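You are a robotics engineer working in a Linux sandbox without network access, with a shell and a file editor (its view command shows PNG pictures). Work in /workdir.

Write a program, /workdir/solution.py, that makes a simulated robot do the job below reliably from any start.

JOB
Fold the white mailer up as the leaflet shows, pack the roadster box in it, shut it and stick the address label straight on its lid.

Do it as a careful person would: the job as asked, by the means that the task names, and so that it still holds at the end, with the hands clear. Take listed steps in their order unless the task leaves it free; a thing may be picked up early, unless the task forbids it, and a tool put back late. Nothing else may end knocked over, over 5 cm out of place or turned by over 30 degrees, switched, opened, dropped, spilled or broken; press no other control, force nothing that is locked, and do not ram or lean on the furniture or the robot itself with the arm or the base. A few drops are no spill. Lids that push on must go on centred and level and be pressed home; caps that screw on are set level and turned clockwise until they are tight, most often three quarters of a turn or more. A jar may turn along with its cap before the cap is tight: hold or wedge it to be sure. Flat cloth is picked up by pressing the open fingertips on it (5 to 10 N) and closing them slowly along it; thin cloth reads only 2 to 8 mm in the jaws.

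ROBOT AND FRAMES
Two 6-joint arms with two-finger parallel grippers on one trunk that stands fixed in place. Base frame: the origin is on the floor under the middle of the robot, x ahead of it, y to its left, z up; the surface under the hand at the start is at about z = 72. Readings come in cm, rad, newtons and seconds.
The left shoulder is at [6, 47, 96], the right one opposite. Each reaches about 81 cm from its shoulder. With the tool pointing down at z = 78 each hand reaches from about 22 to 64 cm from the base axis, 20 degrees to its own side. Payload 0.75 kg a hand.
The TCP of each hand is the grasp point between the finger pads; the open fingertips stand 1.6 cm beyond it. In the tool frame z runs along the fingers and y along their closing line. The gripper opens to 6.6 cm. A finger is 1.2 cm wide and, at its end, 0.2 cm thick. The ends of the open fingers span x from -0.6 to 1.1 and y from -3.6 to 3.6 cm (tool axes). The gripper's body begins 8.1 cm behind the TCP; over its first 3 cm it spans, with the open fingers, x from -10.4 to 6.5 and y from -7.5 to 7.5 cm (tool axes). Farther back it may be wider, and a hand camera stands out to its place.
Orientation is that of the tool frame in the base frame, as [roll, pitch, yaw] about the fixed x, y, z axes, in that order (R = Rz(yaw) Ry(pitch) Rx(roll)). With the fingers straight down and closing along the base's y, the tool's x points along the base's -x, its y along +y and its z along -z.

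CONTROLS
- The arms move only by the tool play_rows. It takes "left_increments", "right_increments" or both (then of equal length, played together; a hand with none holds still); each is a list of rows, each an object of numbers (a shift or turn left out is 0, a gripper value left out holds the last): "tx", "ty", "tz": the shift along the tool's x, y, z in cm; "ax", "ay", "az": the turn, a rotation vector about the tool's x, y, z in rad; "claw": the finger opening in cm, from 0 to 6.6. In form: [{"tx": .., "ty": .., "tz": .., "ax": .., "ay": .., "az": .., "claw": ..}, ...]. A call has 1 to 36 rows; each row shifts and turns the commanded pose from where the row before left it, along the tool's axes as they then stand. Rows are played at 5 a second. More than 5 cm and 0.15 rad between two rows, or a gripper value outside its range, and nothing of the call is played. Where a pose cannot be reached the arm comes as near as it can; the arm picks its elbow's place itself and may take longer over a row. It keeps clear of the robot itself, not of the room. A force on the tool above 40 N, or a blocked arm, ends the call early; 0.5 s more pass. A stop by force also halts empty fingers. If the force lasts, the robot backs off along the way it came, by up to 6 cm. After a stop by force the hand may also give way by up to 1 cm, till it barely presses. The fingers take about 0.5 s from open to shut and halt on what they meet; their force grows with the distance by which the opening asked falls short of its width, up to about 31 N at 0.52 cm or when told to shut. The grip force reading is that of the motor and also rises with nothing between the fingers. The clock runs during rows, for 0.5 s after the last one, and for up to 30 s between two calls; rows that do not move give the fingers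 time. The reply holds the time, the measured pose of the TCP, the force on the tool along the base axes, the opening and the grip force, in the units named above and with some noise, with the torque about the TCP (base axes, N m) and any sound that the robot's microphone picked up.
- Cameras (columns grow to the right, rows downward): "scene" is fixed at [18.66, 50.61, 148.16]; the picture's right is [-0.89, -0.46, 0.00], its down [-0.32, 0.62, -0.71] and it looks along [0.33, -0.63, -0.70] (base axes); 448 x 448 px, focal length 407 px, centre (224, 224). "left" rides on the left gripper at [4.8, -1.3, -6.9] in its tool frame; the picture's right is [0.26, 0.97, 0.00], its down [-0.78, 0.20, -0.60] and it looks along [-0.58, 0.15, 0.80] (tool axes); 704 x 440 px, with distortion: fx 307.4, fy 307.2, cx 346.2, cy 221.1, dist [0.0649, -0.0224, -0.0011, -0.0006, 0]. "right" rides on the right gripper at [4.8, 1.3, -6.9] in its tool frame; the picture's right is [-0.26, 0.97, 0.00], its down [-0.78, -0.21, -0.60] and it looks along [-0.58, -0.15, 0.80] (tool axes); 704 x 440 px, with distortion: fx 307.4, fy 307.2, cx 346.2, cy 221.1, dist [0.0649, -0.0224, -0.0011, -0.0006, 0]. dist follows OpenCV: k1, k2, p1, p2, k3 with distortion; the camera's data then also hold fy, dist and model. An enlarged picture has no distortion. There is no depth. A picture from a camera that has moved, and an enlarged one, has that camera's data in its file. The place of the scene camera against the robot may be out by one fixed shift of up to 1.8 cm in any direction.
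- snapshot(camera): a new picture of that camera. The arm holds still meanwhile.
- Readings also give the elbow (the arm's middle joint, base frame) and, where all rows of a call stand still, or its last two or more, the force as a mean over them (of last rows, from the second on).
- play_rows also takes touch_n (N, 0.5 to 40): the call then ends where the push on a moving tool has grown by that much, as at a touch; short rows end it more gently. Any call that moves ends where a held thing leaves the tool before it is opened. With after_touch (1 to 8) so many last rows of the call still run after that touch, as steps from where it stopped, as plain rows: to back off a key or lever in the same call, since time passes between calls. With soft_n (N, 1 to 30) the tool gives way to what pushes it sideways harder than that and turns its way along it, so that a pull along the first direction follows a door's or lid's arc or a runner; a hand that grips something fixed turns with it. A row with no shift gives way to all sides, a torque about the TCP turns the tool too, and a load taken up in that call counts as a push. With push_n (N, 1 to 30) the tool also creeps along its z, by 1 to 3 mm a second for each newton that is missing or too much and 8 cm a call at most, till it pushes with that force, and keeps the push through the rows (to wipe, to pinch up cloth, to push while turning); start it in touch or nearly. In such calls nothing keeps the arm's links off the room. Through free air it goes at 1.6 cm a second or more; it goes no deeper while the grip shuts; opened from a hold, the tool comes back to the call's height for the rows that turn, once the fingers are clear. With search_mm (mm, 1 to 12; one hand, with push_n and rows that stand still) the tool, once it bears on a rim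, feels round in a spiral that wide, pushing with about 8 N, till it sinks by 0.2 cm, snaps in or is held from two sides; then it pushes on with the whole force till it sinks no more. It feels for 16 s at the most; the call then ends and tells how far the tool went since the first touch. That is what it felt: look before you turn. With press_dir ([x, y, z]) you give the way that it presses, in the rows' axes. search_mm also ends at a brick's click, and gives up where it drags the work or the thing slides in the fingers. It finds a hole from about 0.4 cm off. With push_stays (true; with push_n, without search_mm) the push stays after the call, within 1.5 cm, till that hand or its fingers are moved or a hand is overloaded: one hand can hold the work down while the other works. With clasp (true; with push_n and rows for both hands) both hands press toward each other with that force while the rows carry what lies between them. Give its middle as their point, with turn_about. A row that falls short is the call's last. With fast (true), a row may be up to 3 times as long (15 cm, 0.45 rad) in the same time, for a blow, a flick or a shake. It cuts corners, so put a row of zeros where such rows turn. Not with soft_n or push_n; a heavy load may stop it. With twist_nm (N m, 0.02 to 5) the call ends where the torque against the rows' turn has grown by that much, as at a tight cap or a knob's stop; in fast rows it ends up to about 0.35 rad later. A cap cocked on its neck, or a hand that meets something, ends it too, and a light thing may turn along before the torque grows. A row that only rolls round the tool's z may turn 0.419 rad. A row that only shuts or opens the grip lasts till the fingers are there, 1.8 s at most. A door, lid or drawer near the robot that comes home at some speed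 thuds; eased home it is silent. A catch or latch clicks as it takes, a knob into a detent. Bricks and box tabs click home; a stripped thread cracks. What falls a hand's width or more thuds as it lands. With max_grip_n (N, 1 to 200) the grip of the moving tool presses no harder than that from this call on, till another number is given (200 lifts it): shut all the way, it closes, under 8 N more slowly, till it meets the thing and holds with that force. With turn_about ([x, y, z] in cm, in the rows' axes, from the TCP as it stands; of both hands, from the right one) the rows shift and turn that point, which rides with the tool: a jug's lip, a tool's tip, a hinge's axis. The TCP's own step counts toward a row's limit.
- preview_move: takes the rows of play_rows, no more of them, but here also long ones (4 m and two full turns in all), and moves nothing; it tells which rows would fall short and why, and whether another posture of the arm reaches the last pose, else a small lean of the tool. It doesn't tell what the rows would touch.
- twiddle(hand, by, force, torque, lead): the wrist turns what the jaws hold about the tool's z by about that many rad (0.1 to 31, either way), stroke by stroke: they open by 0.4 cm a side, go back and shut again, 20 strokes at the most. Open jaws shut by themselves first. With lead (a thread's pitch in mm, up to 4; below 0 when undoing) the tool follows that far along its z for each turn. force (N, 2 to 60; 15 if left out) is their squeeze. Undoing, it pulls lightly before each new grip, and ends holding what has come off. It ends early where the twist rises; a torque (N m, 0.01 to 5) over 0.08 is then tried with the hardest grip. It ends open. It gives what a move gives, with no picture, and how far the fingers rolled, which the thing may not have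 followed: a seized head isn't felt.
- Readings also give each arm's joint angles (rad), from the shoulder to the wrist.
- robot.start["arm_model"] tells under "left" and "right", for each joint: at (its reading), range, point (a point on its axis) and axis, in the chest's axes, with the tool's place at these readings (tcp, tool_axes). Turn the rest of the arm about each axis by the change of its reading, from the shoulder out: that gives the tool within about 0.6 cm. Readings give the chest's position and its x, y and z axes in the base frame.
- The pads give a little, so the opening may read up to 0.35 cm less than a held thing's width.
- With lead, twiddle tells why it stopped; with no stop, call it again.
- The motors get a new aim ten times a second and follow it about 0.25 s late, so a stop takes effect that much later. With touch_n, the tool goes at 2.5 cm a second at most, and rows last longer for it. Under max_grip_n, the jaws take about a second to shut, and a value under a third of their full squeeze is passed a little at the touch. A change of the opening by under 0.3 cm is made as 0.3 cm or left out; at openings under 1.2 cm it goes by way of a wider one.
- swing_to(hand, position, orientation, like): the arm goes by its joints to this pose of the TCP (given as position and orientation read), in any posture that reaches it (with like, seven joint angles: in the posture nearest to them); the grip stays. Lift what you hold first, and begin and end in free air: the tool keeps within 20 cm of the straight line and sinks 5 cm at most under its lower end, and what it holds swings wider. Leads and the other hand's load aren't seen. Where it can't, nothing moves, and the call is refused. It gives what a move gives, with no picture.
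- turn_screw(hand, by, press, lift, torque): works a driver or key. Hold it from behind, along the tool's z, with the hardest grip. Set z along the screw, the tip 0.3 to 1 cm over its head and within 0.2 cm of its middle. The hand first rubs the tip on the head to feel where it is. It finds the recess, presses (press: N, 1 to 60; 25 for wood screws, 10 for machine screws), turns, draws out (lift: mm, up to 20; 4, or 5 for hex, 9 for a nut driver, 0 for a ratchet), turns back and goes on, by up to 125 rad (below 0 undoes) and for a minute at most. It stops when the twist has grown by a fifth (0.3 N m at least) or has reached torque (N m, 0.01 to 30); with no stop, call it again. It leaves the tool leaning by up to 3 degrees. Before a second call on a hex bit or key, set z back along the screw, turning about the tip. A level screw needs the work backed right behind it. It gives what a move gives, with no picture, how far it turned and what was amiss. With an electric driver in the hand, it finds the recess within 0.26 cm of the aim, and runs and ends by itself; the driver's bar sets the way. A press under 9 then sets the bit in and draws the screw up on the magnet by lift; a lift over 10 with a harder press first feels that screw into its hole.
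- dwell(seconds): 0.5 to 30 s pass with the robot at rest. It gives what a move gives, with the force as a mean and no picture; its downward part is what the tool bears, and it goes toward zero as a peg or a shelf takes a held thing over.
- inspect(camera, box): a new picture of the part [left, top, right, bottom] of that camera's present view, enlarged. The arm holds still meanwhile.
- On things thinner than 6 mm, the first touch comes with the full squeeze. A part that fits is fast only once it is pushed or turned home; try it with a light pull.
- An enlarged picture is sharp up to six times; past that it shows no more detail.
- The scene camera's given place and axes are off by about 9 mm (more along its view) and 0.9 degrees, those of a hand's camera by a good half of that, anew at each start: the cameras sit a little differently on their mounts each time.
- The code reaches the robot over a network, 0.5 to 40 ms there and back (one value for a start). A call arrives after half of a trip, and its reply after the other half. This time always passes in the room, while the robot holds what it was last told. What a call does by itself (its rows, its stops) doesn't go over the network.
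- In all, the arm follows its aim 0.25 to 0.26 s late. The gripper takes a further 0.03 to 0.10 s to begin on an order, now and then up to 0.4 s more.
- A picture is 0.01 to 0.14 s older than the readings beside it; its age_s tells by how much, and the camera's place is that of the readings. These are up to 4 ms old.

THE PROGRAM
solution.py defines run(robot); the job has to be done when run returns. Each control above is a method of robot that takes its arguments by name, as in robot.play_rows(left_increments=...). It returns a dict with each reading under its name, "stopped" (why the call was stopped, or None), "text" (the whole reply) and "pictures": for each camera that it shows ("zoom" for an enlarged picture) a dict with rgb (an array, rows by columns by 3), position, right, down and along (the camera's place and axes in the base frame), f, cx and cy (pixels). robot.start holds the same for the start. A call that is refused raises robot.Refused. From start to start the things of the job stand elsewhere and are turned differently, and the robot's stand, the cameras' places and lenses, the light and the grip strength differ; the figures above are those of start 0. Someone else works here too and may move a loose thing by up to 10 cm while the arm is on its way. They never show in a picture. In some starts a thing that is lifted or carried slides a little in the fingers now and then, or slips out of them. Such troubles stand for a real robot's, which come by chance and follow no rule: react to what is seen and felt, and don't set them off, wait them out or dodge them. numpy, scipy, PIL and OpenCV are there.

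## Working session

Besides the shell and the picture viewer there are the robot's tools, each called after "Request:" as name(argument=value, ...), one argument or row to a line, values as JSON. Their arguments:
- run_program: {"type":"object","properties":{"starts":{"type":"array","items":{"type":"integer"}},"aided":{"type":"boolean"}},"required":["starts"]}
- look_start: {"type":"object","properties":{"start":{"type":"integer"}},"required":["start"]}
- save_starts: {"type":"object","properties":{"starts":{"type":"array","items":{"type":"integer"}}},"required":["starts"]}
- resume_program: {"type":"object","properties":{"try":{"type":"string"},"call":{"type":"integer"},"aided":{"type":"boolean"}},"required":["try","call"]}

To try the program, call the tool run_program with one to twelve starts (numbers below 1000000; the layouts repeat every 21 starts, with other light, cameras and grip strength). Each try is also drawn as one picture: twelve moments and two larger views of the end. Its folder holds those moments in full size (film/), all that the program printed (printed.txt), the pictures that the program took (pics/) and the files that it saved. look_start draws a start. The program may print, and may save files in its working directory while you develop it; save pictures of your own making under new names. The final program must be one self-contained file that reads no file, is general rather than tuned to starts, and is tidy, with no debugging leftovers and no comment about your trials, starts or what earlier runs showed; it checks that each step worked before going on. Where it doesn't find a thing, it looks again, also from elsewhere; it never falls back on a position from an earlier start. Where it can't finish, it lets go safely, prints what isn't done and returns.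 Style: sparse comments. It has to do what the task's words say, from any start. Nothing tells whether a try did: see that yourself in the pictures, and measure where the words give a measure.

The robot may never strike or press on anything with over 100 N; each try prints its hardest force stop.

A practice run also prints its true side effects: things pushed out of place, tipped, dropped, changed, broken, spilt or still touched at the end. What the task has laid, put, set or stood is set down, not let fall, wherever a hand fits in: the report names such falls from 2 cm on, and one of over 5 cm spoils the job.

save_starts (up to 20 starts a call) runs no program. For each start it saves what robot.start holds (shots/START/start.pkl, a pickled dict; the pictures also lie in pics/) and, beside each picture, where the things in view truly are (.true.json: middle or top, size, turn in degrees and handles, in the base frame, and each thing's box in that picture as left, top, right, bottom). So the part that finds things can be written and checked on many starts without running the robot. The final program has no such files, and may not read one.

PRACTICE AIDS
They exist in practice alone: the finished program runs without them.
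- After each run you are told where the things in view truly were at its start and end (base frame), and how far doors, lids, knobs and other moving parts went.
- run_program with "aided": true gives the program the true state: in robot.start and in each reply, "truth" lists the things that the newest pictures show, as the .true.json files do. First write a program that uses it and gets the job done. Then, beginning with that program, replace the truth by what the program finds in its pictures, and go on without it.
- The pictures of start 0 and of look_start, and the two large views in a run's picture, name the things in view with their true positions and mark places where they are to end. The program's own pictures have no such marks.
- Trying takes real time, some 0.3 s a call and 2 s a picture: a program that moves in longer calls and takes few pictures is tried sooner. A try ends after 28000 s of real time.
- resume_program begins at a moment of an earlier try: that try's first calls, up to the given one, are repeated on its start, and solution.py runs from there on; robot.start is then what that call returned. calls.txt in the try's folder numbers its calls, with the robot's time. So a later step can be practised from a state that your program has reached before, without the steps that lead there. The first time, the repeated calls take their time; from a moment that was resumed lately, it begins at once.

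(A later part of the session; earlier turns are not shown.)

```bash
cd /workdir/dev; cat ops0.py ops1.py ops2.py ops3.py ops4.py
```

```text
def home(g, *hands):
    for h in hands: g.goto(h, [(np.array([30, -32 * SIDE[h], 93.]), DOWN)])
def approach(g, m, p, R, w, back=4, up=4):
    h = m.h
    p = np.array(p, float); hi = p - R[:, 2] * back; hi2 = hi + UP * up
    g.goto(h, [m(hi2, R, w), m(hi, R), m(p, R)], 12)
def hover(g, m, u, v, by=35, az=0, w=6.6):
    R = lean(by, az); p = np.array([u, v, .28 + low(R)])
    approach(g, m, p + UP, R, w, 0, 6)
def press(g, h, force=23):
    g.sync(h); p = g.arm[h].goal[0] * [1, 1, 0] + UP * (72.28 + low(g.arm[h].goal[1]))
    g.move(**{h: [(p,), (p, None, None, -force * UP)]}, speed=4, free=False)
def unhold(g, h):
    a = g.arm[h]; p, R = a.pose()
    g.move(**{h: [(p + 3 * UP, R), (p + 11 * UP, R)]}, speed=20)
def leave(g, h, by=6, up=10):
    p, R = g.arm[h].goal
    g.move(**{h: [(p - R[:, 2] * by,), (p - R[:, 2] * by + up * UP,)]}, speed=15)
def wallpt(sv, u, r, a, off=0):
    return np.array([u, sv * (5.26 + r * C(a) + off * S(a)), .14 + r * S(a) - off * C(a)])
def about(axis, a): return rv(unit(axis) * np.radians(a))
def turned(p, R, centre, axis, a):
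    Q = about(axis, a); return Q @ (np.array(p, float) - centre) + centre, Q @ R
def shut(g, h, at, force=200):
    g.arm[h].claw = 0
    g.move(**{h: [at]}, speed=2, free=False, wait=3, max_grip_n=9)
    g.move(**{h: [at]}, free=False, wait=2, max_grip_n=force)
def pry(g, d, m, o, E, n, path, cam, tilt=8, G=6, w=5.5, speed=5, hold=None):
    h = m.h; E = np.array([*E, 0.]); arm = g.arm[h]
    R = tool(C(tilt) * UP + S(tilt) * n, cam)
    approach(g, m, tipat(E + n * .5 + UP * .9, R, w, n), R, w, 0); print(gap(g, h, [arm.goal]))
    if not g.touch(h, -UP, 2): print("no table")
    rep(g, m, n, f"land"); p = arm.goal[0]; out = m(n)[0] - m(ZERO)[0]
    (hold or press)(g, o.h, 20); d.at(o.h, "holder")
    F = -G * out
    g.jaws(h, w - 1.2, 2); rep(g, m, n, f"push")
    g.move(**{h: [(p, None, None, F - 2 * UP)]}, speed=3, free=False); rep(g, m, n, f"load")
    g.move(**{h: [(p + m(x)[0] - m(ZERO)[0], None, None, F + UP) for x in path]}, speed=speed, free=False); rep(g, m, n, f"lift")
def rod(g, d, m, o, sv, top, then=()):
    h = m.h; arm = g.arm[h]
    pry(g, d, m, o, (13.17, 6.9 * sv), U, [4.67 * np.array([C(a) - 1, 0, S(a)]) for a in (13, 26, 40)], -V)
    d.shot('pried', at=m([10, 7 * sv, 0])[0], w=50)
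    p = arm.goal[0]; out = m(U)[0] - m(ZERO)[0]
    arm.claw = 6.6; g.move(**{h: [(p + out + UP,), (p + 3 * out + 3 * UP,)]}, max_grip_n=200, free=False)
    R = tool([C(33), 0, S(33)], -V)
    def at(p, f=ZERO): return m(tipat(p, R, 6.6, -UP), R, 6.6, f)
    def arc(a, F=0, u=7.3):
        r = np.interp(a, [10, 35], [3.5, 3.9])
        return at(wallpt(sv, u, r, a, .14) + [0, sv * .6, 0], F * np.array([0, -sv * S(a), C(a)]))
    g.goto(h, [at([16, sv * 8.4, 4])], then=then); g.move(**{h: [at([14.3, sv * 8.5, .8])]}, speed=8)
    g.move(**{h: [at([13.3, sv * 8.6, .55]), at([11, sv * 9.3, .5])]}, speed=4); rep(g, m, -UP, "low")
    path = [at([9, sv * 9.3, .5]), arc(11, 4, 8.5), arc(16, 6, 7.8), arc(22, 7, 7)] + [arc(a, 7) for a in np.linspace(35, top, 4)]; print(gap(g, h, path))
    g.move(**{h: path}, speed=4, free=False); d.at(h); d.shot("rod", w=90)
    if then: return
    g.move(**{h: [arc(a) for a in np.linspace(top, top / 2 - 8, 4)[1:]]}, speed=6, free=False)
    leave(g, h, 7, 5)
def front(g, d, m, o, to):
    h = m.h; arm = g.arm[h]; hinge = np.array([8.5, -5.26, .14])
    R = tool(UP, -U); p = np.array([10.3, -5.26, 1.9])
    def edge(a, w, z=None): return m([10.3, -5.3 - 4.5 * C(a) + w / 2, z or max(.8, 4.5 * S(a) - 2.3)], R, w)
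    g.goto(h, [edge(0, 4.8, 7)])
    g.move(**{h: [edge(0, 4.8, .9)]}, speed=7)
    g.move(**{h: [edge(a, 4.8) for a in (35, 48, 60, 72)]}, speed=3, free=False); d.shot("arc", cam=h)
    shut(g, h, m(p, R, 0)); d.at(h); d.shot("pinched", cam=h)
    unhold(g, o.h); home(g, o.h); d.shot("free")
    def at(m, a): return m(*turned(p - UP * .5 * min(1, max(a, 0) / 20), R, hinge, -U, a), 0)
    g.move(**{h: [at(m, a) for a in (10, 20, 30, 40, 48)]}, speed=5, free=False); d.at(h); d.shot(f"over", at=m(hinge)[0], w=70)
    g.took(g.robot.dwell(seconds=25))
    g.move(**{h: [at(m, a) for a in (40, 25, 10, -5)]}, speed=7, free=False)
    g.move(**{h: [at(Side(to, m.sign), -5)]}, speed=5, free=False)
    arm.claw = 4; g.move(**{h: [arm.goal[:1]]}, free=False, wait=2); leave(g, h, 6, 3); d.shot("done", cam=h)
def back(g, d, m, o):
    h = m.h; arm = g.arm[h]; hinge = np.array([0, 5.26, .14])
    rod(g, d, m, o, 1, 64); d.shot("left", w=70, at=m([8, 7, 3])[0])
def back2(g, d, m, o):
    h = m.h; arm = g.arm[h]; hinge = np.array([0, 5.26, .14])
    R = tool([.35, -.25, 1], -U); n = np.array([0, -S(28), C(28)]); p = np.array([12.3, 6.3, .55])
    g.goto(h, [m(p + 6 * n, R, 0)]); print(gap(g, h, [m(p, R, 0)]))
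    g.move(**{h: [m(p + 2.5 * n), m(p), m(p, None, None, -4 * UP)]}, speed=5, free=False, wait=5); d.at(h); d.shot("press", w=70, at=m([8, 7, 3])[0])
    g.move(**{h: [m(p + 4 * n), m(p + 4 * n + [4, 0, 4])]}, speed=15); d.shot("flat", w=70, at=m([8, 7, 3])[0])
    def pose(a, lid=None, drift=0, off=0, w=6.6, u=6.5, F=0, tilt=30, raised=0):
        lid = a if lid is None else lid
        rad = np.array([0, C(lid), S(lid)]); nrm = np.array([0, -S(lid), C(lid)])
        R = tool(C(tilt) * (C(raised) * U + S(raised) * nrm) + S(tilt) * rad, -rad)
        return m(tipat(hinge + U * u - V * drift + 4.81 * np.array([0, C(a), S(a)]) + rad * 5.7 - nrm * (off + .14), R, w, -nrm), R, w, F * nrm - UP * np.interp(a, [90, 110], [0, 9]))
    over = [(75, 75, .4), (90, 90, 1.1), (105, 105, 2), (115, 115, 2.8), (125, 123, 3.3), (135, 128, 3.4), (141, 125, 3.4)]
    path = [pose(15, off=1.6, u=13.5, raised=33), pose(15, off=1.6, u=10, raised=33), pose(20, off=.5, u=7.5, raised=28), pose(35, u=6.5, raised=14, F=1), pose(50, F=2), pose(60, w=2.5, F=2)]
    g.goto(h, path[:1], then=path + [pose(*x) for x in over]); print(gap(g, h, path))
    for x in path[1:]: g.move(**{h: [x]}, speed=7, free=False); d.at(h)
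    d.shot("out", w=90)
    shut(g, h, pose(62, None, 0, -.14, 0)); d.at(h); d.shot("pinched", cam=h)
    if arm.width < .08: raise Stopped("missed")
    unhold(g, o.h); home(g, o.h); d.shot("free", w=90)
    for A in (over[:3], over[3:4], over[4:5], over[5:6], over[6:]):
        path = [pose(*a, -.14, 0) for a in A]; print(gap(g, h, path))
        g.move(**{h: path}, speed=6, free=False); d.at(h); d.shot(f"{A[-1]}", w=90)
    g.took(g.robot.dwell(seconds=25))
    for a in ((138, 100, 3.4), (135, 85, 3.4), (105, 70, 2.5), (82, 68, 2)): g.move(**{h: [pose(*a, -.14, 0)]}, speed=8, free=False); d.at(h); d.shot("back", w=90)
    arm.claw = 4; g.move(**{h: [arm.goal[:1]]}, free=False, wait=2); leave(g, h, 8, 3); d.shot("done", cam=h); home(g, h); d.shot("done", w=90)
def finger(R, w, side, depth=8):
    """Points along the edges of one finger (or both, for side None), from the middle between the tips."""
    ks = (-1, 1) if side is None else (np.sign(R[:, 1] @ side),)
    return np.array([[x * min(.6 + .33 * s, 2.7), k * (w / 2 + (min(.2 + .42 * s, 2.5) if t else .085 * s)), -s] for k in ks for s in np.arange(0, depth, .15) for x in (-1, 0, 1) for t in (0, 1)]) @ R.T
def against(folds, name, u, v, R, w=0, side=None, depth=4):
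    """Where the tool has to be for a finger to bear on a panel's outer face with its tip over (u, v)."""
    Q, t = placed(folds)[name]; tip = ZERO if side is None else -tipat(ZERO, R, w, side)
    P = (finger(R, w, side, depth) - tip) @ Q + [u, v, 0]; outline = np.array(PANELS[name][3], np.float32)
    on = [p[2] for p in P if cv2.pointPolygonTest(outline, (float(p[0]), float(p[1])), False) >= 0]
    return Q @ [u, v, -max(on, default=0)] + t - tip
def hold(g, d, m, to=None):
    h = m.h; R = tool([S(25), 0, C(25)], -U); p = np.array([3.2, -5.26, 1.8])
    def edge(a, w, z=None): return m([3.2 + ((z or 1.8) - 1.8) * .47, -5.4 - 4.74 * C(a) + w / 2, z or 1.8], R, w)
    g.goto(h, [edge(50, 5, 8)]); g.move(**{h: [edge(50, 5)]}, speed=8)
    g.move(**{h: [edge(a, 4) for a in (70, 84)]}, speed=3, free=False)
    shut(g, h, m(p, R, 0)); d.at(h)
    if to: g.move(**{h: [Side(to, m.sign)(p, R)]}, speed=5, free=False)
def bear(g, h, force=15):
    g.sync(h); p = g.arm[h].goal[0]
    g.move(**{h: [(p, None, None, -force * UP)]}, speed=4, free=False)
def ear(g, d, m, sv):
    h = m.h; name = "RBE" if sv > 0 else "RFE"; wall = "BW" if sv > 0 else "FW"; w = 5.5 if sv > 0 else 0
    def at(e, a, rho=3, up=0):
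        R = tool([np.interp(e, [10, 100], [.42, .1]), np.interp(e, [10, 100], [0, -.1]), 1] if sv > 0 else [.1, 0, 1], -U)
        return m(against({wall: a if sv > 0 else 90, name: e}, name, 8.5 + rho, sv * 7.5, R, w, V if w else None) - R[:, 2] * up, R, w)
    path = [at(-15, 74, 3.3), at(10, 82), at(35, 86), at(60, 88), at(80, 88), at(100, 88), at(120, 88), at(132, 88), at(144, 88)]
    g.goto(h, [at(-15, 74, 3.8, 6)], then=path); print(gap(g, h, path))
    g.move(**{h: path[:1]}, speed=10); g.move(**{h: path[1:]}, speed=6, free=False); d.at(h); d.shot("ear", w=70)
    g.took(g.robot.dwell(seconds=12))
    g.move(**{h: [at(125, 88, 3.3), at(100, 86, 3.7), at(65, 82, 4), at(62, 82, 4, 6)]}, speed=8, free=False); d.shot("rest", w=70)
def flap(a, top): return dict(ROW=a, RWT=min(top * .7, 60 + top / 6), RIW=top - min(top * .7, 60 + top / 6))
def pryflap(g, d, m, o):
    h = m.h; E = np.array([18.68, -.8, 0])
    pry(g, d, m, o, E[:2], U, [spot(flap(*x), "RIW", *E) - E for x in ((0, 13), (0, 26), (3, 38), (8, 46))], V, hold=bear)
    d.shot('pried', at=m([12, 0, 0])[0], w=50)
    p = g.arm[h].goal[0]; out = m(U)[0] - m(ZERO)[0]
    g.move(**{h: [(p + 2 * out + UP,), (p + 5 * out + 2 * UP,)]}, max_grip_n=200, free=False); d.shot("rest", at=m([12, 0, 0])[0], w=50)
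def roll(g, d, m):
    h = m.h; arm = g.arm[h]
    def tilt(by): return tool([S(by), -.1, C(by)], V)
    def edge(a, top, out=0):
        R = tilt(12); return m(spot(flap(a, top), "RIW", 18.68, 0, .1) + R[:, 2] * 1.1 + U * (.62 + out), R, 0)
    def at(a, top, by, w=0, rho=3.2):
        R = tilt(by)
        return m(against(flap(a, top), "RIW", 14.31 + rho, 0, R, w, -U if w else None, .4), R, w)
    up = [[edge(2, 18), edge(8, 30)], [edge(20, 40), edge(36, 48)], [at(55, 54, 12), at(72, 56, 12)]]
    over = [[at(84, 60, 10, 2), at(90, 68, 8, 4)], [at(92, 80, 4, 4.6), at(92, 95, 2, 4.6)], [at(92, 115, 2, 4.3), at(92, 135, 2, 3.5)], [at(91, 150, 2, 2.8), at(90, 165, 1, 1.9)]]
    g.goto(h, [m([21, 0, 3], tilt(12), 0)], then=sum(up + over, [])); print(gap(g, h, sum(up + over, [])))
    g.move(**{h: [m([20.3, 0, .3]), m([19.3, 0, .3])]}, speed=4, free=False); d.at(h); d.shot("under", at=m([12, 0, 0])[0], w=50)
    for x in up + over: g.move(**{h: x}, speed=5, free=False); d.at(h); d.shot("roll", at=m([8, 0, 3])[0], w=50)
    d.shot("roll", cam=h)
    shut(g, h, m([8.49, 0, 1.7], tilt(0), 0), 20); d.at(h); d.shot("shut", at=m([8, 0, 3])[0], w=50)
    arm.claw = 3; g.move(**{h: [arm.goal[:1]]}, free=False, wait=2, max_grip_n=200); leave(g, h, 6, 3); d.shot("done", cam=h); d.shot("done", w=70)
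def backpose(m, a, w, out=0, u=7.2, r=3.0, by=60):
    rad = np.array([0, C(a), S(a)]); R = tool(S(by) * U + C(by) * rad, -rad)
    return m(np.array([u, 5.26, .14]) + r * rad - R[:, 2] * out, R, w)
def holdback(g, d, m, a, to=None):
    h = m.h
    path = [backpose(m, a, 4, 9), backpose(m, a, 4)]
    g.goto(h, path, speed=8); print(gap(g, h, path)); d.shot("around", cam=h)
    shut(g, h, backpose(m, a, 0)); d.at(h)
    g.move(**{h: [backpose(m, 91, 0)]}, speed=4, free=False)
    if to: g.move(**{h: [backpose(Side(to, m.sign), 91, 0)]}, speed=5, free=False)
def earpose(m, sv, e, a=90, rho=3.3, back=0, r=1.7):
    name = "RBE" if sv > 0 else "RFE"; wall = "BW" if sv > 0 else "FW"
    R = lean(52, np.interp(e, [0, 130], [12, -15] if sv > 0 else [3, 0]))
    return m(against({wall: a, name: e}, name, 8.5 + rho, sv * (5.26 + r), R) - R[:, 2] * back, R, 0)
def ear(g, d, m, sv, a0=90, dwell=6):
    h = m.h; at = lambda e, a, *x: earpose(m, sv, e, max(a, a0), *x)
    path = [at(-15, 74, 3.5), at(10, 82), at(35, 84), at(60, 84), at(80, 84), at(100, 84), at(120, 84), at(132, 84), at(143, 84)]
    g.goto(h, [at(-15, 74, 3.8, 5)], then=path); print(gap(g, h, path))
    g.move(**{h: path[:1]}, speed=10)
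    g.move(**{h: path[1:]}, speed=6, free=False)
    d.at(h); d.shot("ear", w=70)
    g.took(g.robot.dwell(seconds=dwell))
    g.move(**{h: [at(125, 84), at(100, 84), at(65, 82), at(62, 82, 3.3, 5)]}, speed=8, free=False)
def crease(g, d, m):
    h = m.h; R = tool([.15, -.1, 1], -U)
    def at(a, F=ZERO): return m(against(dict(FW=a), "FW", 5, -9.2, R), R, 0, F)
    g.goto(h, [m([5, -8.5, 7], R, 0)]); g.move(**{h: [at(70)]})
    g.move(**{h: [at(a, 4 * np.array([0, S(a), C(a)])) for a in (90, 105, 120, 133)] + [at(147, np.array([0, 6, -22]))]}, speed=5, free=False, wait=3); d.at(h); d.shot("over", cam=h)
    g.move(**{h: [at(a) for a in (140, 125, 110, 90, 75)]}, speed=8, free=False); leave(g, h, 6, 0)
def sweep(g, d, m, o):
    h = m.h; R = lean(50, 0)
    def at(a, top, rho=3.2): return m(against(flap(a, top), "RIW", 14.31 + rho, 0, R), R, 0)
    path = [at(18, 28), at(30, 40), at(50, 40, 3), at(75, 36, 3), at(88, 40, 3), at(90, 60, 3), at(90, 85, 3)]
    g.goto(h, [m([23, 0, 4], R, 0)], then=path); print(gap(g, h, [m([19, 0, 1.3], R, 0)] + path))
    p, Q = g.arm[o.h].pose(); tipped = turned(p, Q, m([-8.83, 0, 0])[0], m(-V)[0] - m(ZERO)[0], 6.5 * m.sign)
    g.move(**{h: [m([21, 0, 1.3])], o.h: [tipped]}, speed=6, free=False)
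    g.move(**{h: [m([18, 0, 1.3])]}, speed=6, free=False)
    g.move(**{h: [at(9, 14)] * 2, o.h: [(p, Q), (p, Q, None, -20 * UP)]}, speed=5, free=False); d.at(h); d.at(o.h); d.shot("under", at=m([8, 0, 3])[0], w=60)
    for x in (path[:2], path[2:5], path[5:]): g.move(**{h: x}, speed=6, free=False); d.at(h); d.shot("sweep", at=m([8, 0, 3])[0], w=50)
    g.move(**{h: [at(80, 55, 3), at(55, 45, 3), at(35, 35, 3)]}, speed=12, free=False); leave(g, h, 4, 0); d.shot("rest", at=m([8, 0, 3])[0], w=50)
def roll(g, d, m, v=-.6):
    h = m.h; arm = g.arm[h]
    def tilt(by): return tool([S(by), -.12, C(by)], V)
    def at(a, top, by, w=5, rho=3.0):
        R = tilt(by)
        return m(against(flap(a, top), "RIW", 14.31 + rho, v, R, w, -U, 2), R, w)
    over = [[at(60, 50, 10), at(84, 60, 8), at(90, 72, 6), at(91, 95, 3)], [at(91, 115, 2, 4.4), at(91, 135, 1, 3.4)], [at(91, 150, 1, 2.7)], [at(90, 165, 0, 1.9)]]
    g.jaws(h, 5, 1, max_grip_n=200); g.goto(h, [at(25, 40, 10)], then=sum(over, [])); print(gap(g, h, sum(over, [])))
    g.move(**{h: sum(over, [])}, speed=5, free=False); d.at(h)
def tabpos(d, side="right"):
    a, b, c = [d.T[f"white mailer {side} " + n]["now"] for n in ("outer wall", "wall top", "inner wall")]
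    p = spot(dict(ROW=a, RWT=b, RIW=c), "RIW", 14.31 + 4.75, 0, .14); return f"OW {a:.1f} WT {b:.1f} IW {c:.1f} sum {a + b + c:.1f} bead u {p[0]:.3f} low {p[2] - .15:.3f}"
def seat(g, d, m, o, v=-.6):
    h = m.h; R = tool([-.05, -.12, 1], V); P = g.arm[o.h].pose()
    def push(N, F, z, w): return m([8.06 + w / 2, v, z], R, w, N * U - F * UP), (*P, None, m(ZERO, f=-N * U - 12 * UP)[3])
    g.move(**{h: [m([8.22, v, 2.6], R, 1.5)]}, speed=3, free=False, wait=1)
    a, b = zip(push(9, 3, 2.6, 1.8), push(13, 10, 2.2, 2.2), push(13, 12, 1.4, 2.2))
    g.move(**{h: a, o.h: b}, speed=2, free=False, wait=3); d.at(h); d.note(g.robot.snapshot(camera="scene")); print(tabpos(d, h))
    g.move(**{h: [push(4, 4, 1.4, 2.2)[0], m([8.5, v, 1.6], R, 3.5), m([8.5, v, 7], R, 3.5)], o.h: [push(4, 4, 1.4, 2.2)[1], (*P, None, -15 * UP)]}, speed=15, free=False, wait=1)
    g.jaws(h, 0, 1)
def click(g, d, m, v=-.6):
    h = m.h; R = tool([0, -.12, 1], V)
    g.move(**{h: [m([8.35, v, 5.3], R, 0, -5 * UP)]}, speed=8, free=False)
    g.move(**{h: [m([8.35, v, 5.2], R, 0, -28 * UP)]}, speed=4, free=False, wait=6); d.at(h)
    g.move(**{h: [m([8.35, v, 9], R)]}, speed=10, free=False); d.shot("click", w=70); print(tabpos(d, h))
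def sidepose(m, w, out=0):
    R = tool([0, -S(35), C(35)], -V); return m(np.array([8.49, 0, 2.2]) - R[:, 2] * out, R, w)
def holdside(g, d, m):
    h = m.h; path = [sidepose(m, 4, 7), sidepose(m, 4)]
    g.goto(h, path, speed=8); print(gap(g, h, path))
    g.move(**{h: [sidepose(m, 0)]}, speed=3, free=False, wait=4); d.at(h)
def letgo(g, h, by=9, up=0, w=4):
    g.move(**{h: [(*g.arm[h].pose(), None)]}, speed=8, free=False); g.jaws(h, w, 1); leave(g, h, by, up)
def roll(g, d, m, o, v=-.6):
    h = m.h; P = g.arm[o.h].pose()
    def at(a, top, wall, rho, w, by=0, N=0, F=0):
        R = tool([S(by), -.12, C(by)], V)
        return m(against(dict(ROW=a, RWT=top, RIW=wall), "RIW", 14.31 + rho, v, R, w, -U, 1.5), R, w, N * U - F * UP), (*P, None, m(ZERO, f=-N * U - 15 * UP)[3])
    over = [at(60, 35, 15, 3.4, 6.2, 10), at(84, 42, 18, 3.7, 6.2, 8), at(90, 50, 22, 3.8, 6.2, 6), at(91, 66, 29, 3.9, 6.2, 3), at(91, 78, 38, 3.9, 5.8, 2), at(91, 82, 53, 3.8, 5, 1), at(91, 85, 64, 3.7, 4, 0, 3, -1)]
    home = [at(90, 78, 87, 3.7, 3, 0, 6, -2), at(90, 70, 110, 3.7, 2.4, 0, 10, -1)]
    down = [at(90, 70, 110, 3.7, 2.4, 0, 13, 14)]
    def play(path, **kw): a, b = zip(*path); g.move(**{h: a, o.h: b}, free=False, **kw); d.at(h); d.note(g.robot.snapshot(camera="scene")); print(tabpos(d, h))
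    path = [x[0] for x in over + home]
    g.goto(h, [at(25, 28, 12, 3.4, 6.2, 10)[0]], then=path); print(gap(g, h, path))
    play(over, speed=5); play(home, speed=3, wait=1); play(down, speed=2, wait=3)
    R = tool([0, -.12, 1], V); ease = at(90, 70, 110, 3.7, 2.4, 0, 4, 4)
    g.move(**{h: [ease[0], m([8.5, v, 1.6], R, 3.5), m([8.5, v, 7], R, 3.5)], o.h: [ease[1], (*P, None, -15 * UP)]}, speed=15, free=False, wait=1)
    g.jaws(h, 0, 1)
def roll(g, d, m, o, v=-.6):
    h = m.h; P = g.arm[o.h].pose(); arm = g.arm[h]
    def at(a, top, wall, rho, w, by=0):
        R = tool([S(by), -.12, C(by)], V)
        return m(against(dict(ROW=a, RWT=top, RIW=wall), "RIW", 14.31 + rho, v, R, w, -U, 1.5), R, w)
    def look(): d.at(h, g.last[h + "_gripper_force"]); d.note(g.robot.snapshot(camera="scene")); print(tabpos(d, h), d.T["white mailer"]["centre"])
    over = [at(60, 35, 15, 3.4, 6.2, 10), at(84, 42, 18, 3.7, 6.2, 8), at(90, 50, 22, 3.8, 6.2, 6), at(91, 66, 29, 3.9, 6.2, 3), at(91, 84, 32, 3.9, 5.8, 2), at(91, 94, 41, 3.8, 4.6, 1), at(91, 95, 55, 3.7, 3.2)]
    g.goto(h, [at(25, 28, 12, 3.4, 6.2, 10)], then=over); print(gap(g, h, over))
    g.move(**{h: over}, speed=5, free=False); look()
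    R = tool([0, -.12, 1], V)
    g.move(**{h: [m([8.95 - w / 2, v, z], R, w) for w, z in ((2.4, 1.6), (1.8, 1.7), (1.3, 1.8))]}, speed=2, free=False, wait=2); look()
    g.move(**{h: [m([8.45, v, 1.8], R, 0)]}, speed=2, free=False, wait=3); look()
    for k in range(3):
        if arm.width < 1: break
        g.move(**{h: [m([8.45, v, 1.8], tool([0, t, 1], V)) for t in (-.3, 0, -.12)]}, speed=5, free=False); look()
    def push(N, F, z, w): return m([8.06 + w / 2, v, z], R, w, N * U - F * UP), (*P, None, m(ZERO, f=-N * U - 15 * UP)[3])
    a, b = zip(push(9, 3, 1.8, 1.5), push(13, 10, 1.6, 2.2), push(13, 14, 1.2, 2.2))
    g.move(**{h: a, o.h: b}, speed=2, free=False, wait=3); look()
    ease = push(4, 4, 1.2, 2.2)
    g.move(**{h: [ease[0], m([8.5, v, 1.6], R, 3.5), m([8.5, v, 7], R, 3.5)], o.h: [ease[1], (*P, None, -15 * UP)]}, speed=15, free=False, wait=1)
    g.jaws(h, 0, 1); look()
```

```bash
cd /workdir/dev; cat ops5.py | awk 'BEGIN{p=1}{print}' | head -220
```

```text
def pack(g, d, m):
    h = m.h; arm = g.arm[h]; b = d.T["roadster box"]; c = np.array([*b["centre"][:2], 73.9]); R = tool(UP, rz(b["yaw"]) @ U)
    if R[0, 0] > 0: R = R @ rz(180)
    Q = tool(UP, U); g.high = 21
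    g.goto(h, [(c + 6 * UP, R, 6.6), (c, R)], 10); g.move(**{h: [(c, R, 0)]}, speed=3, free=False, wait=3); d.at(h); d.shot("picked", cam=h)
    g.move(**{h: [(c + 8 * UP, R)]}, carry=True)
    g.goto(h, [m([0, -1.5, 10], Q), m([0, -.7, 6.5], Q)], 8); d.shot("over", cam=h)
    g.move(**{h: [m([0, -.7, 2.2], Q), m([0, -.7, 2.1], Q, None, -3 * UP)]}, speed=5, free=False, wait=1); d.at(h)
    g.jaws(h, 5.1, 2); g.move(**{h: [m([0, -.9, 7], Q), m([0, -3, 12], Q)]}, speed=10, free=False); d.shot("packed", cam=h)
def lidnow(d): return dict(BW=d.T["white mailer back wall"]["now"], LID=d.T["white mailer lid"]["now"])
def wing(g, d, m, folds):
    h = m.h
    def at(e, s=2.9, back=0):
        R = lean(55, np.interp(e, [0, 130], [22, -18]))
        return m(against(folds | dict(RLW=e), "RLW", 7.71 + s, 16.2, R) - R[:, 2] * back, R, 0)
    path = [at(e) for e in (-18, 10, 35, 60, 80, 100, 120, 132, 143)]
    g.goto(h, [at(-18, 3.2, 5)], then=path); print(gap(g, h, path))
    g.move(**{h: path[:1]}, speed=10)
    g.move(**{h: path[1:5]}, speed=6, free=False)
    g.move(**{h: path[5:]}, speed=6, free=False, wait=5); d.at(h); g.took(g.robot.dwell(seconds=10))
    g.move(**{h: [at(125), at(100), at(70), at(62, 2.9, 5)]}, speed=8, free=False); d.shot("rest", w=80)
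def tuck(g, d, m, folds):
    h = m.h; arm = g.arm[h]
    def at(a, lid, w, out=0):
        Q, t = placed(folds | dict(LID=lid, TF=a))["TF"]; R = tool(Q @ V, -U)
        return m(Q @ [2, 22.2 + out, .14] + t, R, w)
    l = folds["LID"]; path = [at(a, l - a * .12, 0) for a in (20, 45, 70, 90, 105, 120)]
    g.goto(h, [at(0, l, 4, 5), at(0, l, 4)], 8, then=path); print(gap(g, h, path))
    g.move(**{h: [at(0, l, 0)]}, speed=3, free=False, wait=3); d.at(h)
    g.move(**{h: path}, speed=7, free=False, wait=3); d.at(h); d.shot("tuck", w=90)
    g.move(**{h: [at(100, l - 10, 0), at(68, l - 5, 0)]}, speed=9, free=False); g.jaws(h, 3, 1); leave(g, h, 5, 3); d.shot("rest", w=90)
def flappose(m, folds, w, out=0, by=30, F=0):
    Q, t = placed(folds)["TF"]; R = tool(C(by) * Q @ V + S(by) * U, -U)
    return m(Q @ [3.5, 22.2, .14] + t - R[:, 2] * out, R, w, -F * placed(folds)["LID"][0] @ V)
def holdflap(g, d, m, folds, lid=-12):
    h = m.h; then = [flappose(m, folds | dict(LID=lid, TF=a), 0) for a in (0, 30, 60, 95)]
    g.goto(h, [flappose(m, folds, 4, 5), flappose(m, folds, 4)], 8, then=then); print(gap(g, h, then))
    g.move(**{h: [flappose(m, folds, 0)]}, speed=3, free=False, wait=3); d.at(h)
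    folds = folds | dict(LID=lid, TF=0)
    g.move(**{h: [flappose(m, folds, 0, F=12)]}, speed=4, free=False); d.at(h)
    return folds
def tuck(g, d, m, folds):
    h = m.h
    at = lambda a, w=0: flappose(m, folds | dict(TF=a), w, F=10 if w == 0 else 0)
    path = [at(a) for a in (20, 45, 70, 90, 105)]; print(gap(g, h, path))
    g.move(**{h: path}, speed=7, free=False, wait=3); d.at(h); d.shot("tuck", w=90)
    g.move(**{h: [at(80), at(60)]}, speed=9, free=False); letgo(g, h, 4, 3, 3); d.shot("rest", w=90)
def flappose(m, folds, w, out=0, by=30, F=0):
    Q, t = placed(folds)["TF"]; R = tool(C(by) * Q @ V + S(by) * U, -U if by > 20 else U)
    return m(Q @ [4, 22.2, .14] + t - R[:, 2] * out, R, w, -F * placed(folds)["LID"][0] @ V)
def holdflap(g, d, m, folds, by=30, lid=0):
    h = m.h; then = [flappose(m, folds | dict(LID=lid - a * .12, TF=a), 0, 0, by) for a in (0, 15, 30, 45, 60, 80, 100)][:1 if by > 20 else 9]
    first = flappose(m, folds, 4, 0, by); R = then[0][1]
    g.goto(h, [(first[0] - 5 * R[:, 2], R, 4), (first[0], R)], 8, then=then); print(gap(g, h, then))
    g.move(**{h: [(first[0], R, 0)]}, speed=3, free=False, wait=3); d.at(h)
    g.move(**{h: [(first[0], R, 0, -12 * UP), flappose(m, folds | dict(LID=lid, TF=0), 0, 0, by, 12)]}, speed=4, free=False); d.at(h)
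    return folds | dict(LID=lid, TF=0)
def tuck(g, d, m, folds):
    h = m.h
    at = lambda a, w=0: flappose(m, folds | dict(LID=-a * .12, TF=a), w, 0, 6, 10)
    path = [at(a) for a in (15, 30, 45, 60, 80, 100)]; print(gap(g, h, path))
    g.move(**{h: path}, speed=7, free=False, wait=3); d.at(h); d.shot("tuck", w=90)
    g.move(**{h: [at(80), at(60)]}, speed=9, free=False); letgo(g, h, 4, 3, 3); d.shot("rest", w=90)
def close(g, d, m, folds):
    h = m.h
    def at(lid, tf, back=0):
        by = np.interp(lid, [0, 70], [0, 32]); R = tool([0, -S(by), C(by)], -U)
        return m(against(folds | dict(LID=lid, TF=tf), "TF", 1, 22.5, R, depth=1) - R[:, 2] * back, R, 0)
    l, a = folds["LID"], folds["TF"]
    path = [at(l, a), at(l + 6, 75), at(12, 90), at(25, 98), at(40, 104), at(52, 108), at(62, 110), at(68, 110), at(74, 106)]
    g.goto(h, [at(l, a - 12, 3)], then=path); print(gap(g, h, path))
    for x in path: g.move(**{h: [x]}, speed=5, free=False); d.at(h); d.shot("close", w=80)
    leave(g, h, 4, 3); d.shot("left", w=80)
def close(g, d, m, folds):
    h = m.h
    def at(lid, tf, F=0, G=0, wide=0, back=0):
        by = np.interp(lid, [20, 70], [10, 30]); R = tool([0, -S(by), C(by)], U); y = np.array([0, C(by), S(by)]); f = folds | dict(LID=lid, TF=tf)
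        Q, t = placed(f)["LID"]; tip = spot(f, "TF", 1, 22.55, 0)
        w = min(5, (Q.T @ (tip - t))[2] / -(Q[:, 2] @ y)) + wide
        return m(tip + y * w / 2 - R[:, 2] * back, R, w, -F * Q[:, 1] + G * Q[:, 2])
    def on(lid, G):
        R = tool([0, -S(25), C(25)], U); Q = placed(folds | dict(LID=lid))["LID"][0]
        return m(tipat(spot(folds | dict(LID=lid), "LID", 1, 18.2, 0), R, 5.5, V), R, 5.5, G * Q[:, 2])
    l, a = folds["LID"], folds["TF"]
    path = [at(l, a, 0, 0, 1.5), at(l + 6, 75, 4, 0, 1.2), at(12, 92, 7, 1, .6), at(25, 102, 8, 2), at(40, 108, 8, 4), at(52, 112, 8, 4), at(62, 114, 8, 4), at(68, 114, 8, 4), at(75, 112, 8, 4), on(77, 4), on(85, 8), on(91, 16)]
    g.goto(h, [at(l, a - 12, 0, 0, 1.5, 3)], then=path); print(gap(g, h, path))
    g.move(**{h: path[:3]}, speed=5, free=False); d.at(h); d.shot("close", cam="right")
    for x in path[3:]: g.move(**{h: [x]}, speed=5, free=False); d.at(h); d.shot("close", cam="right")
    leave(g, h, 4, 3); d.shot("left", cam="right")
def watch(g, h, at, az, by=60, far=24):
    back = np.array([S(by) * C(az), S(by) * S(az), C(by)]); R = tool(back, UP) @ ry(35)
    g.goto(h, [(at + far * back + R @ [-4.8, 0, 8.5], R, 6.6)])
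def backstop(g, d, m):
    R = lean(55, 30); p = np.array([4.5, 5.65, 2.8])
    g.goto(m.h, [m(p + [3, 4, 5], R, 0), m(p + [0, 1.5, 0], R), m(p, R)], 8); print(gap(g, m.h, [m(p, R)]))
def close(g, d, m, o, folds):
    h = m.h; P = g.arm[o.h].goal
    def at(lid, tf, F=0, G=0, wide=0, back=0):
        by = np.interp(lid, [20, 70], [10, 30]); R = tool([0, -S(by), C(by)], U); y = np.array([0, C(by), S(by)]); f = folds | dict(LID=lid, TF=tf)
        Q, t = placed(f)["LID"]; tip = spot(f, "TF", -.5, 22.55, 0)
        w = min(5, (Q.T @ (tip - t))[2] / -(Q[:, 2] @ y)) + wide; push = -F * Q[:, 1] + G * Q[:, 2]
        stop = max(0, push[1] + .3 * push[2]) * np.array([-.35, 1, 0])
        return m(tip + y * w / 2 - R[:, 2] * back, R, w, push + stop * U), (*P, None, m(ZERO, f=-stop)[3])
    def on(lid, G):
        R = tool([0, -S(25), C(25)], U); Q = placed(folds | dict(LID=lid))["LID"][0]
        return m(tipat(spot(folds | dict(LID=lid), "LID", -.5, 18.2, 0), R, 5.5, V), R, 5.5, G * Q[:, 2]), P
    def play(path): a, b = zip(*path); g.move(**{h: a, o.h: b}, speed=5, free=False); d.at(h); d.shot("close", w=70)
    l, a = folds["LID"], folds["TF"]
    path = [at(l, a, 0, 0, 1.5), at(l + 6, 75, 4, 0, 1.2), at(12, 92, 7, 1, .6), at(25, 102, 9, 2), at(40, 108, 9, 4), at(52, 112, 9, 4), at(62, 114, 9, 3), at(68, 114, 9, 3), at(75, 112, 9, 3), on(77, 4), on(85, 8), on(91, 16)]
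    g.goto(h, [at(l, a - 12, 0, 0, 1.5, 2)[0]], then=[x[0] for x in path]); print(gap(g, h, [x[0] for x in path]))
    play(path[:4])
    for x in path[4:]: play([x])
    leave(g, h, 4, 3); d.shot("left", w=70)
def wing(g, d, m, folds):
    h = m.h; arm = g.arm[h]
    def at(e, w=5, s=2.8, back=0):
        R = lean(55, np.interp(e, [0, 90], [22, 8]))
        return m(against(folds | dict(RLW=e), "RLW", 7.71 + s, 16.2, R, w, -V) - R[:, 2] * back, R, w)
    path = [at(e) for e in (-18, 10, 35, 60, 80, 100)] + [at(120, 3.8), at(135, 2.7)]
    g.goto(h, [at(-18, 5, 3.2, 5)], then=path); print(gap(g, h, path))
    g.move(**{h: path[:1]}, speed=10)
    g.move(**{h: path[1:]}, speed=6, free=False); d.at(h); d.shot("wing", cam=h)
    g.move(**{h: [(*at(150, 1.8)[:2], 0)]}, speed=3, free=False, wait=8); d.at(h); d.shot("wing", cam=h)
    g.move(**{h: [at(125, 4), at(100), at(80), at(72, 5, 2.9, 6)]}, speed=8, free=False); d.shot("rest", w=80)
WORK = rz(-90), np.array([37, 0, 72.])
def holdflap(g, d, m, folds, by=30, lid=0):
    h = m.h; then = [flappose(m, folds | dict(LID=lid - a * .12, TF=a), 0, 0, by) for a in (0, 15, 30, 45, 60, 80, 100)][:1 if by > 20 else 9]
    first = flappose(m, folds, 4, 0, by); R = then[0][1]
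    g.goto(h, [(first[0] - 5 * R[:, 2], R, 4), (first[0], R)], 8, then=then); print(gap(g, h, then))
    g.move(**{h: [(first[0], R, 0)]}, speed=3, free=False, wait=3); d.at(h)
    g.move(**{h: [(first[0], R, 0, -12 * UP), flappose(m, folds | dict(LID=lid, TF=0), 0, 0, by, 12)]}, speed=4, free=False); d.at(h)
    folds = folds | dict(LID=lid, TF=0); m = Side(WORK, m.sign)
    g.move(**{h: [g.arm[h].goal, flappose(m, folds, 0, 0, by), flappose(m, folds, 0, 0, by, 14)]}, speed=4, free=False); d.at(h); d.shot("held", w=80)
    return folds
def wing(g, d, m, o, folds):
    h = m.h; arm = g.arm[h]; P = *g.arm[o.h].goal, None; F0 = g.arm[o.h].f
    def at(e, F=4.5, w=5, s=3, back=0):
        R = lean(55, np.interp(e, [0, 90], [22, 8])); f = folds | dict(RLW=e)
        x = m(against(f, "RLW", 7.71 + s, 16.2, R, w, -V) - R[:, 2] * back, R, w, F * placed(f)["RLW"][0][:, 2])
        return x, (*P, F0 - x[3])
    def play(path, **kw): a, b = zip(*path); g.move(**{h: a, o.h: b}, free=False, **kw); d.at(h); d.shot("wing", cam=h)
    path = [at(-18, 0), at(10, 2), at(35), at(60), at(80), at(100), at(120, 4, 3.8), at(135, 2, 2.7)]
    g.goto(h, [at(-18, 0, 5, 3.2, 5)[0]], then=[x[0] for x in path])
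    g.move(**{h: path[0][:1]}, speed=10)
    play(path[1:4], speed=6); play(path[4:], speed=6)
    play([at(162, 0, 1.1)], speed=2, wait=5)
    play([at(125, 0, 4), at(100, 0), at(80, 0), at(76, 0, 5, 3, 6)], speed=8)
def close(g, d, m, o, folds):
    h = m.h; P = g.arm[o.h].goal
    def at(lid, tf, F=0, G=0, wide=0, back=0):
        by = np.interp(lid, [20, 70], [10, 28]); R = tool([0, -S(by), C(by)], U); y = np.array([0, C(by), S(by)]); f = folds | dict(LID=lid, TF=tf)
        Q, t = placed(f)["LID"]; tip = spot(f, "TF", -.5, 22.45, 0)
        w = min(5, (Q.T @ (tip - t))[2] / -(Q[:, 2] @ y)) + wide; push = -F * Q[:, 1] + G * Q[:, 2]
        stop = max(0, push[1] + .3 * push[2]) * np.array([-.35, 1, 0])
        return m(tip + y * w / 2 - R[:, 2] * back, R, w, push + stop * U), (*P, None, m(ZERO, f=-stop)[3])
    def play(path, **kw): a, b = zip(*path); g.move(**{h: a, o.h: b}, speed=5, free=False, **kw); d.at(h); d.shot("close", w=70)
    l, a = folds["LID"], folds["TF"]
    path = [at(l, a, 0, 0, 1.5), at(l + 6, 75, 4, 0, 1.2), at(12, 92, 8, 1, .6), at(25, 104, 10, 1), at(40, 112, 10, 1), at(52, 116, 10, 1), at(62, 116, 10, 1), at(68, 116, 10, 2), at(77, 112, 9, 3), at(77, 98, 0, 2, 1), at(77, 92, 0, 0, 1.5, 4)]
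    g.goto(h, [at(l, a - 12, 0, 0, 1.5, 2)[0]], then=[x[0] for x in path]); print(gap(g, h, [x[0] for x in path]))
    play(path[:4])
    for x in path[4:]: play([x])
    R = tool([0, -S(12), C(12)], U); p = np.array([-.5, -3.9, 5.1])
    g.move(**{h: [m(p + [0, .4, 6], R, 0)]}, speed=8, wait=2)
    for z, F in ((2.5, 3), (1, 5), (0, 8), (0, 16), (0, 24)): g.move(**{h: [m(p + [0, z * .1, z], R, 0, -F * UP)]}, speed=4, free=False, wait=2); d.at(h); d.shot(f"press {F}", w=70)
    leave(g, h, 4, 3); d.shot("left", w=70)
def close(g, d, m, o, folds):
    h = m.h; P = g.arm[o.h].goal; arm = g.arm[h]
    def at(lid, tf, F=0, G=0, wide=0, back=0):
        by = np.interp(lid, [20, 70], [10, 28]); R = tool([0, -S(by), C(by)], U); y = np.array([0, C(by), S(by)]); f = folds | dict(LID=lid, TF=tf)
        Q, t = placed(f)["LID"]; tip = spot(f, "TF", -.5, 22.45, 0)
        w = min(5, (Q.T @ (tip - t))[2] / -(Q[:, 2] @ y)) + wide; push = -F * Q[:, 1] + G * Q[:, 2]
        stop = max(0, push[1] + .3 * push[2]) * np.array([-.35, 1, 0])
        return m(tip + y * w / 2 - R[:, 2] * back, R, w, push + stop * U), (*P, None, m(ZERO, f=-stop)[3])
    def play(path, **kw): a, b = zip(*path); g.move(**{h: a, o.h: b}, speed=5, free=False, **kw); d.at(h); d.shot("close", w=70)
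    l, a = folds["LID"], folds["TF"]
    path = [at(l, a, 0, 0, 1.5), at(l + 6, 75, 3, 0, 1.2), at(12, 92, 6, 1, .6), at(25, 102, 6, 3)]
    g.goto(h, [at(l, a - 12, 0, 0, 1.5, 2)[0]], then=[x[0] for x in path + [at(77, 112)]])
    play(path); F, G, last = 6, 3, 25
    for lid, tf in ((40, 110), (52, 113), (62, 114), (70, 114), (78, 110)):
        miss = placed(folds | dict(LID=last))["LID"][0].T @ (m.m * (m.R.T @ (arm.pose()[0] - arm.goal[0])))
        F, G, last = np.clip(F + 3.5 * miss[1], 2, 12), np.clip(G - 3.5 * miss[2], 0, 10), lid; print(miss, F, G)
        play([at(lid, tf, F, G)])
    play([at(78, 100, 0, G, .8)]); play([at(78, 100, 0, 0, 1.2, 4)])
    R = tool([0, -S(12), C(12)], U); p = np.array([-.5, -3.9, 5.1])
    g.move(**{h: [m(p + [0, .4, 7], R)]}, speed=8); g.jaws(h, 0, 1)
    for z, F in ((2.5, 3), (1, 5), (0, 8), (0, 16), (0, 24)): g.move(**{h: [m(p + [0, z * .1, z], R, 0, -F * UP)]}, speed=4, free=False, wait=2); d.at(h); d.shot(f"press {F}", w=70)
    leave(g, h, 4, 3); d.shot("left", w=70)
def close(g, d, m, o, folds):
    h = m.h; P = g.arm[o.h].goal; arm = g.arm[h]; lidax = lambda lid: placed(folds | dict(LID=lid))["LID"]
    def at(lid, tf, F=0, G=0, wide=0, back=0):
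        by = np.interp(lid, [20, 60], [10, 22]); R = tool([0, -S(by), C(by)], U); y = np.array([0, C(by), S(by)])
        Q, t = lidax(lid); tip = spot(folds | dict(LID=lid, TF=tf), "TF", .5, 22.4, 0)
        w = min(5, (Q.T @ (tip - t))[2] / -(Q[:, 2] @ y)) + wide; push = -F * Q[:, 1] + G * Q[:, 2]
        stop = max(0, push[1] + .3 * push[2]) * np.array([-.35, 1, 0])
        return m(tip + y * w / 2 - R[:, 2] * back, R, w, push + stop * U), (*P, None, m(ZERO, f=-stop)[3])
    def play(path, speed=5, **kw): a, b = zip(*path); g.move(**{h: a, o.h: b}, speed=speed, free=False, **kw); d.at(h); d.shot("close", cam=h)
    l, a = folds["LID"], folds["TF"]
    path = [at(l, a, 0, 0, 1.5), at(l + 6, 75, 4, 0, 1.2), at(12, 92, 8, 1, .6), at(25, 104, 8.5, 3), at(40, 112, 8.5, 3), at(52, 115, 8.5, 3)]
    g.goto(h, [at(l, a - 12, 0, 0, 1.5, 2)[0]], then=[x[0] for x in path + [at(77, 112)]])
    play(path); local = lambda p: m.m * (m.R.T @ (p - m.t))
    F = np.clip(8 + 2 * (local(arm.pose()[0]) - local(arm.goal[0])) @ lidax(52)[0][:, 1], 5, 11); print(F)
    play([at(64, 114, F, 3)]); play([at(76, 110, F - 1, 5, -.4)])
    p, R = arm.pose(); y = R[:, 1] * np.sign(R[:, 1] @ m.R[:, 1]); rear = local(p + y * arm.width / 2) - [0, 5.26, 4.95]
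    now = np.degrees(np.arctan2(-rear[1], rear[2])); print(rear, now)
    def on(lid, by, w, G):
        R = tool([0, -S(by), C(by)], U)
        return m(tipat(rx(lid - now) @ rear + [0, 5.26, 4.95], R, w, V), R, w, G * lidax(lid)[0][:, 2]), P
    play([on(now, 12, arm.claw + .6, 5), on(now + 1, 6, 5.5, 6)], 2); play([on(84, 6, 5.5, 9)], 3); play([on(90, 6, 5.5, 14)], 3, wait=2); play([on(90, 6, 5.5, 22)], 3, wait=2)
    leave(g, h, 4, 3); d.shot("left", cam=h)
def home(g, *hands):
    for h in hands: g.goto(h, [(np.array([24, -38 * SIDE[h], 93.]), DOWN)])
```

```bash
cd /workdir/dev; cat ops6.py; for f in e6 e11 e15 e16 e17 e18; do echo "#### $f"; cat $f.py; done; cat ../runs/095_start8/log.txt
```

```text
def peel(g, d):
    h = "right"; arm = g.arm[h]; b = d.T["address label"]; m = Side((rz(b["yaw"]), np.array(b["centre"])), 1); p = np.array([0, -3., 0])
    best = []
    for cam in (U, -U):
        R = tool([0, -C(25), S(25)], cam); path = [m(p - 5 * R[:, 2], R, 2.5), m(p, R)]; q = g.posture(h, path); print(cam, q); best.append((abs(q[5]), path, R))
    _, path, R = min(best, key=lambda x: x[0]); d.keep["cam"] = R[:, 0]
    g.goto(h, path[:1]); d.shot("before", cam=h); g.move(**{h: path[1:]}, speed=5); d.at(h); d.shot("around", cam=h)
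    g.move(**{h: [m(p, R, 0)]}, speed=2, free=False, wait=3); d.at(h); d.shot("pinched", cam=h); d.shot("pinched", at=m.t, w=45)
    for x in ([0, .1, 1], [0, .5, 2.5], [0, 1, 5], [0, 0, 9]):
        g.move(**{h: [m(p + x, R)]}, speed=4, free=False); d.at(h); d.shot("lift", cam=h); d.shot("lift", at=m.t + 3 * UP, w=45); print(d.T["address label"])
def shift(g, d, m, to):
    h = m.h; R = lean(20, 0); p = np.array([1, 0, 5 + low(R)]); n = Side(to, m.sign)
    g.goto(h, [m(p + 4 * UP, R, 6.6), m(p + .5 * UP, R)], 8)
    g.move(**{h: [m(p, R, None, -10 * UP)]}, speed=3, free=False); d.at(h)
    g.move(**{h: [n(p, R, None, -10 * UP)]}, speed=5, free=False); d.at(h)
    g.move(**{h: [n(p, R), n(p + 6 * UP, R)]}, speed=8, free=False); d.shot("shifted", cam=h)
def stick(g, d, m, o):
    h = m.h; R = tool([0, -C(28), S(28)], d.keep["cam"]); top = 5.0
    def at(a, w=0, lift=0): return m([2.1, 4.2 - 7.05 * C(a), top + 7.05 * S(a) + lift], R, w)
    def show(tag): d.at(h); d.shot(tag, cam=o.h); t = d.T["address label"]; M = d.M(); print("    label", M[0].T @ (t["centre"] - M[1]), t["yaw"], t["tilt"], t["foot_top_z"])
    Q = lean(45, 10); p = np.array([-2.1, 2.4, top + low(Q)])
    g.goto(o.h, [o(p + [8, 0, 9], Q, 0)])
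    g.goto(h, [at(36, 0, 5), at(36, 0, .6)], 6); show("over"); print(gap(g, h, [at(4)]))
    for x in (at(36), at(25), at(14), at(6)): g.move(**{h: [x]}, speed=3, free=False); show("lay")
    path = [o(p + [1, 0, 2]), o(p + .3 * UP), o(p, None, None, -8 * UP)]; print(gap(g, o.h, path))
    g.move(**{o.h: path}, speed=5, free=False); show("pressed")
    g.move(**{h: [m([2.1, -2.85, top + 1.2], R, 1.4)]}, speed=2, free=False, wait=2); show("open")
    g.move(**{h: [m([2.1, -5, top + 1.3], R)]}, speed=3, free=False); show("out")
    leave(g, h, 3, 6); show("gone"); home(g, h)
    for u, v in ((2.1, 0), (2.1, -3), (.1, -3), (4.1, -3), (4.1, 3.2), (.1, 3.2)):
        a = g.arm[o.h].goal[0]; q = np.array([-u, v, top + low(Q)])
        g.move(**{o.h: [(a + 1.5 * UP,), o(q + 1.5 * UP), o(q + .2 * UP), o(q, None, None, -8 * UP)]}, speed=6, free=False, wait=1); show("dab")
    leave(g, o.h, 8, 4); show("done"); home(g, o.h); d.shot("done", w=50)
#### e6
def go(g, d):
    L = lambda: Side(d.M(), -1); Rr = lambda: Side(d.M(), 1)
    def a():
        home(g, "left", "right"); d.shot("start")
        hover(g, L(), 0, 0, 35, 0, 6.6); print(g.arm["left"].q)
        rod(g, d, Rr(), L(), -1, 88); d.shot("up", w=90)
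    def b():
        front(g, d, Rr(), L(), (rz(-95), np.array([33, -4, 72.]))); home(g, "right"); d.shot("front up")
    def c():
        hover(g, L(), 0, 1.3, 30, 0, 6.6); print(g.arm["left"].q)
        back(g, d, Rr(), L())
    def slide():
        a = g.arm["left"]; p, R = a.goal
        g.move(left=[(p, R, None, -14 * UP), (p + [3, 5.5, 0], rz(4) @ R, None, -14 * UP), (p + [3, 5.5, 0], rz(4) @ R, None, -20 * UP)], speed=4, free=False); d.at("left"); d.shot("slid")
    stages(g, d, ("rod", a), ("pinch", b), ("lid", c), ("lid2", slide), ("lid3", lambda: back2(g, d, Rr(), L())), ("ears", lambda: 0))
#### e11
def go(g, d):
    L = lambda: Side(d.M(), -1); Rr = lambda: Side(d.M(), 1)
    def ears(): ear(g, d, Rr(), 1); ear(g, d, Rr(), -1, 86)
    stages(g, d, ("ears2", lambda: crease(g, d, Rr())), ("ears3", ears), ("sweep", lambda: sweep(g, d, Rr(), L())), ("roll", lambda: roll(g, d, Rr())), ("left", lambda: 0))
#### e15
def go(g, d):
    L = lambda: Side(d.M(), -1); Rr = lambda: Side(d.M(), 1)
    def swap(): letgo(g, "left"); d.shot("free", w=80); holdside(g, d, Rr()); bear(g, "right"); d.shot("held", w=80)
    def ears(): ear(g, d, L(), 1, 86); ear(g, d, L(), -1, 86); d.shot("ears", w=80)
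    def rolled(): roll(g, d, L(), Rr()); click(g, d, L())
    stages(g, d, ("top", lambda: click(g, d, Rr())), ("swap", swap), ("ears", ears), ("sweep", lambda: sweep(g, d, L(), Rr())), ("roll", rolled), ("pack", lambda: 0))
#### e16
def go(g, d):
    L = lambda: Side(d.M(), -1); Rr = lambda: Side(d.M(), 1); g.high = 21
    def packed(): letgo(g, "right", 7); home(g, "right"); pack(g, d, L()); home(g, "left"); d.shot("packed", w=80)
    def left(): holdside(g, d, Rr()); bear(g, "right"); wing(g, d, L(), lidnow(d))
    def right(): letgo(g, "right", 7); home(g, "right"); holdside(g, d, L()); bear(g, "left"); wing(g, d, Rr(), lidnow(d))
    stages(g, d, ("pack", packed), ("left", left), ("right", right), ("tuck", lambda: tuck(g, d, Rr(), lidnow(d))), ("close", lambda: 0))
#### e17
def go(g, d):
    L = lambda: Side(d.M(), -1); Rr = lambda: Side(d.M(), 1); g.high = 21
    def left(): f = holdflap(g, d, Rr(), lidnow(d), 30, 6); wing(g, d, L(), Rr(), f); letgo(g, "right", 6, 0, 3); home(g, "right"); d.shot("left", w=80)
    def right(): d.keep["f"] = f = holdflap(g, d, L(), lidnow(d), 6); wing(g, d, Rr(), L(), f); home(g, "right")
    def shutlid(): backstop(g, d, Rr()); close(g, d, L(), Rr(), lidnow(d) | dict(TF=d.T["white mailer tuck flap"]["now"])); leave(g, "right", 6, 4); home(g, "left", "right"); d.shot("end", w=70)
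    stages(g, d, ("left", left), ("right", right), ("tuck", lambda: tuck(g, d, L(), d.keep["f"])), ("close", shutlid), ("end", lambda: 0))
#### e18
def go(g, d):
    L = lambda: Side(d.M(), -1); Rr = lambda: Side(d.M(), 1); g.high = 10
    stages(g, d, ("stick", lambda: shift(g, d, L(), (rz(-90), np.array([39, 0, 72.])))), ("lay", lambda: stick(g, d, Rr(), L())), ("fin", lambda: 0))
== stick @406
     l tip [-1.17 -0.02  5.15] err [-0.17 -0.02 -0.05] F [-2.3  0.2 15.3] w 6.54
     l tip [-0.4   4.45  5.18] err [ 0.21 -0.41 -0.02] F [-4.5 -9.5 11.1] w 6.51
[0] shifted: BW=91 FW=89 LID=92 RIW=88 RLW=95 ROW=89 RWT=91 TF=88
== lay @414
```

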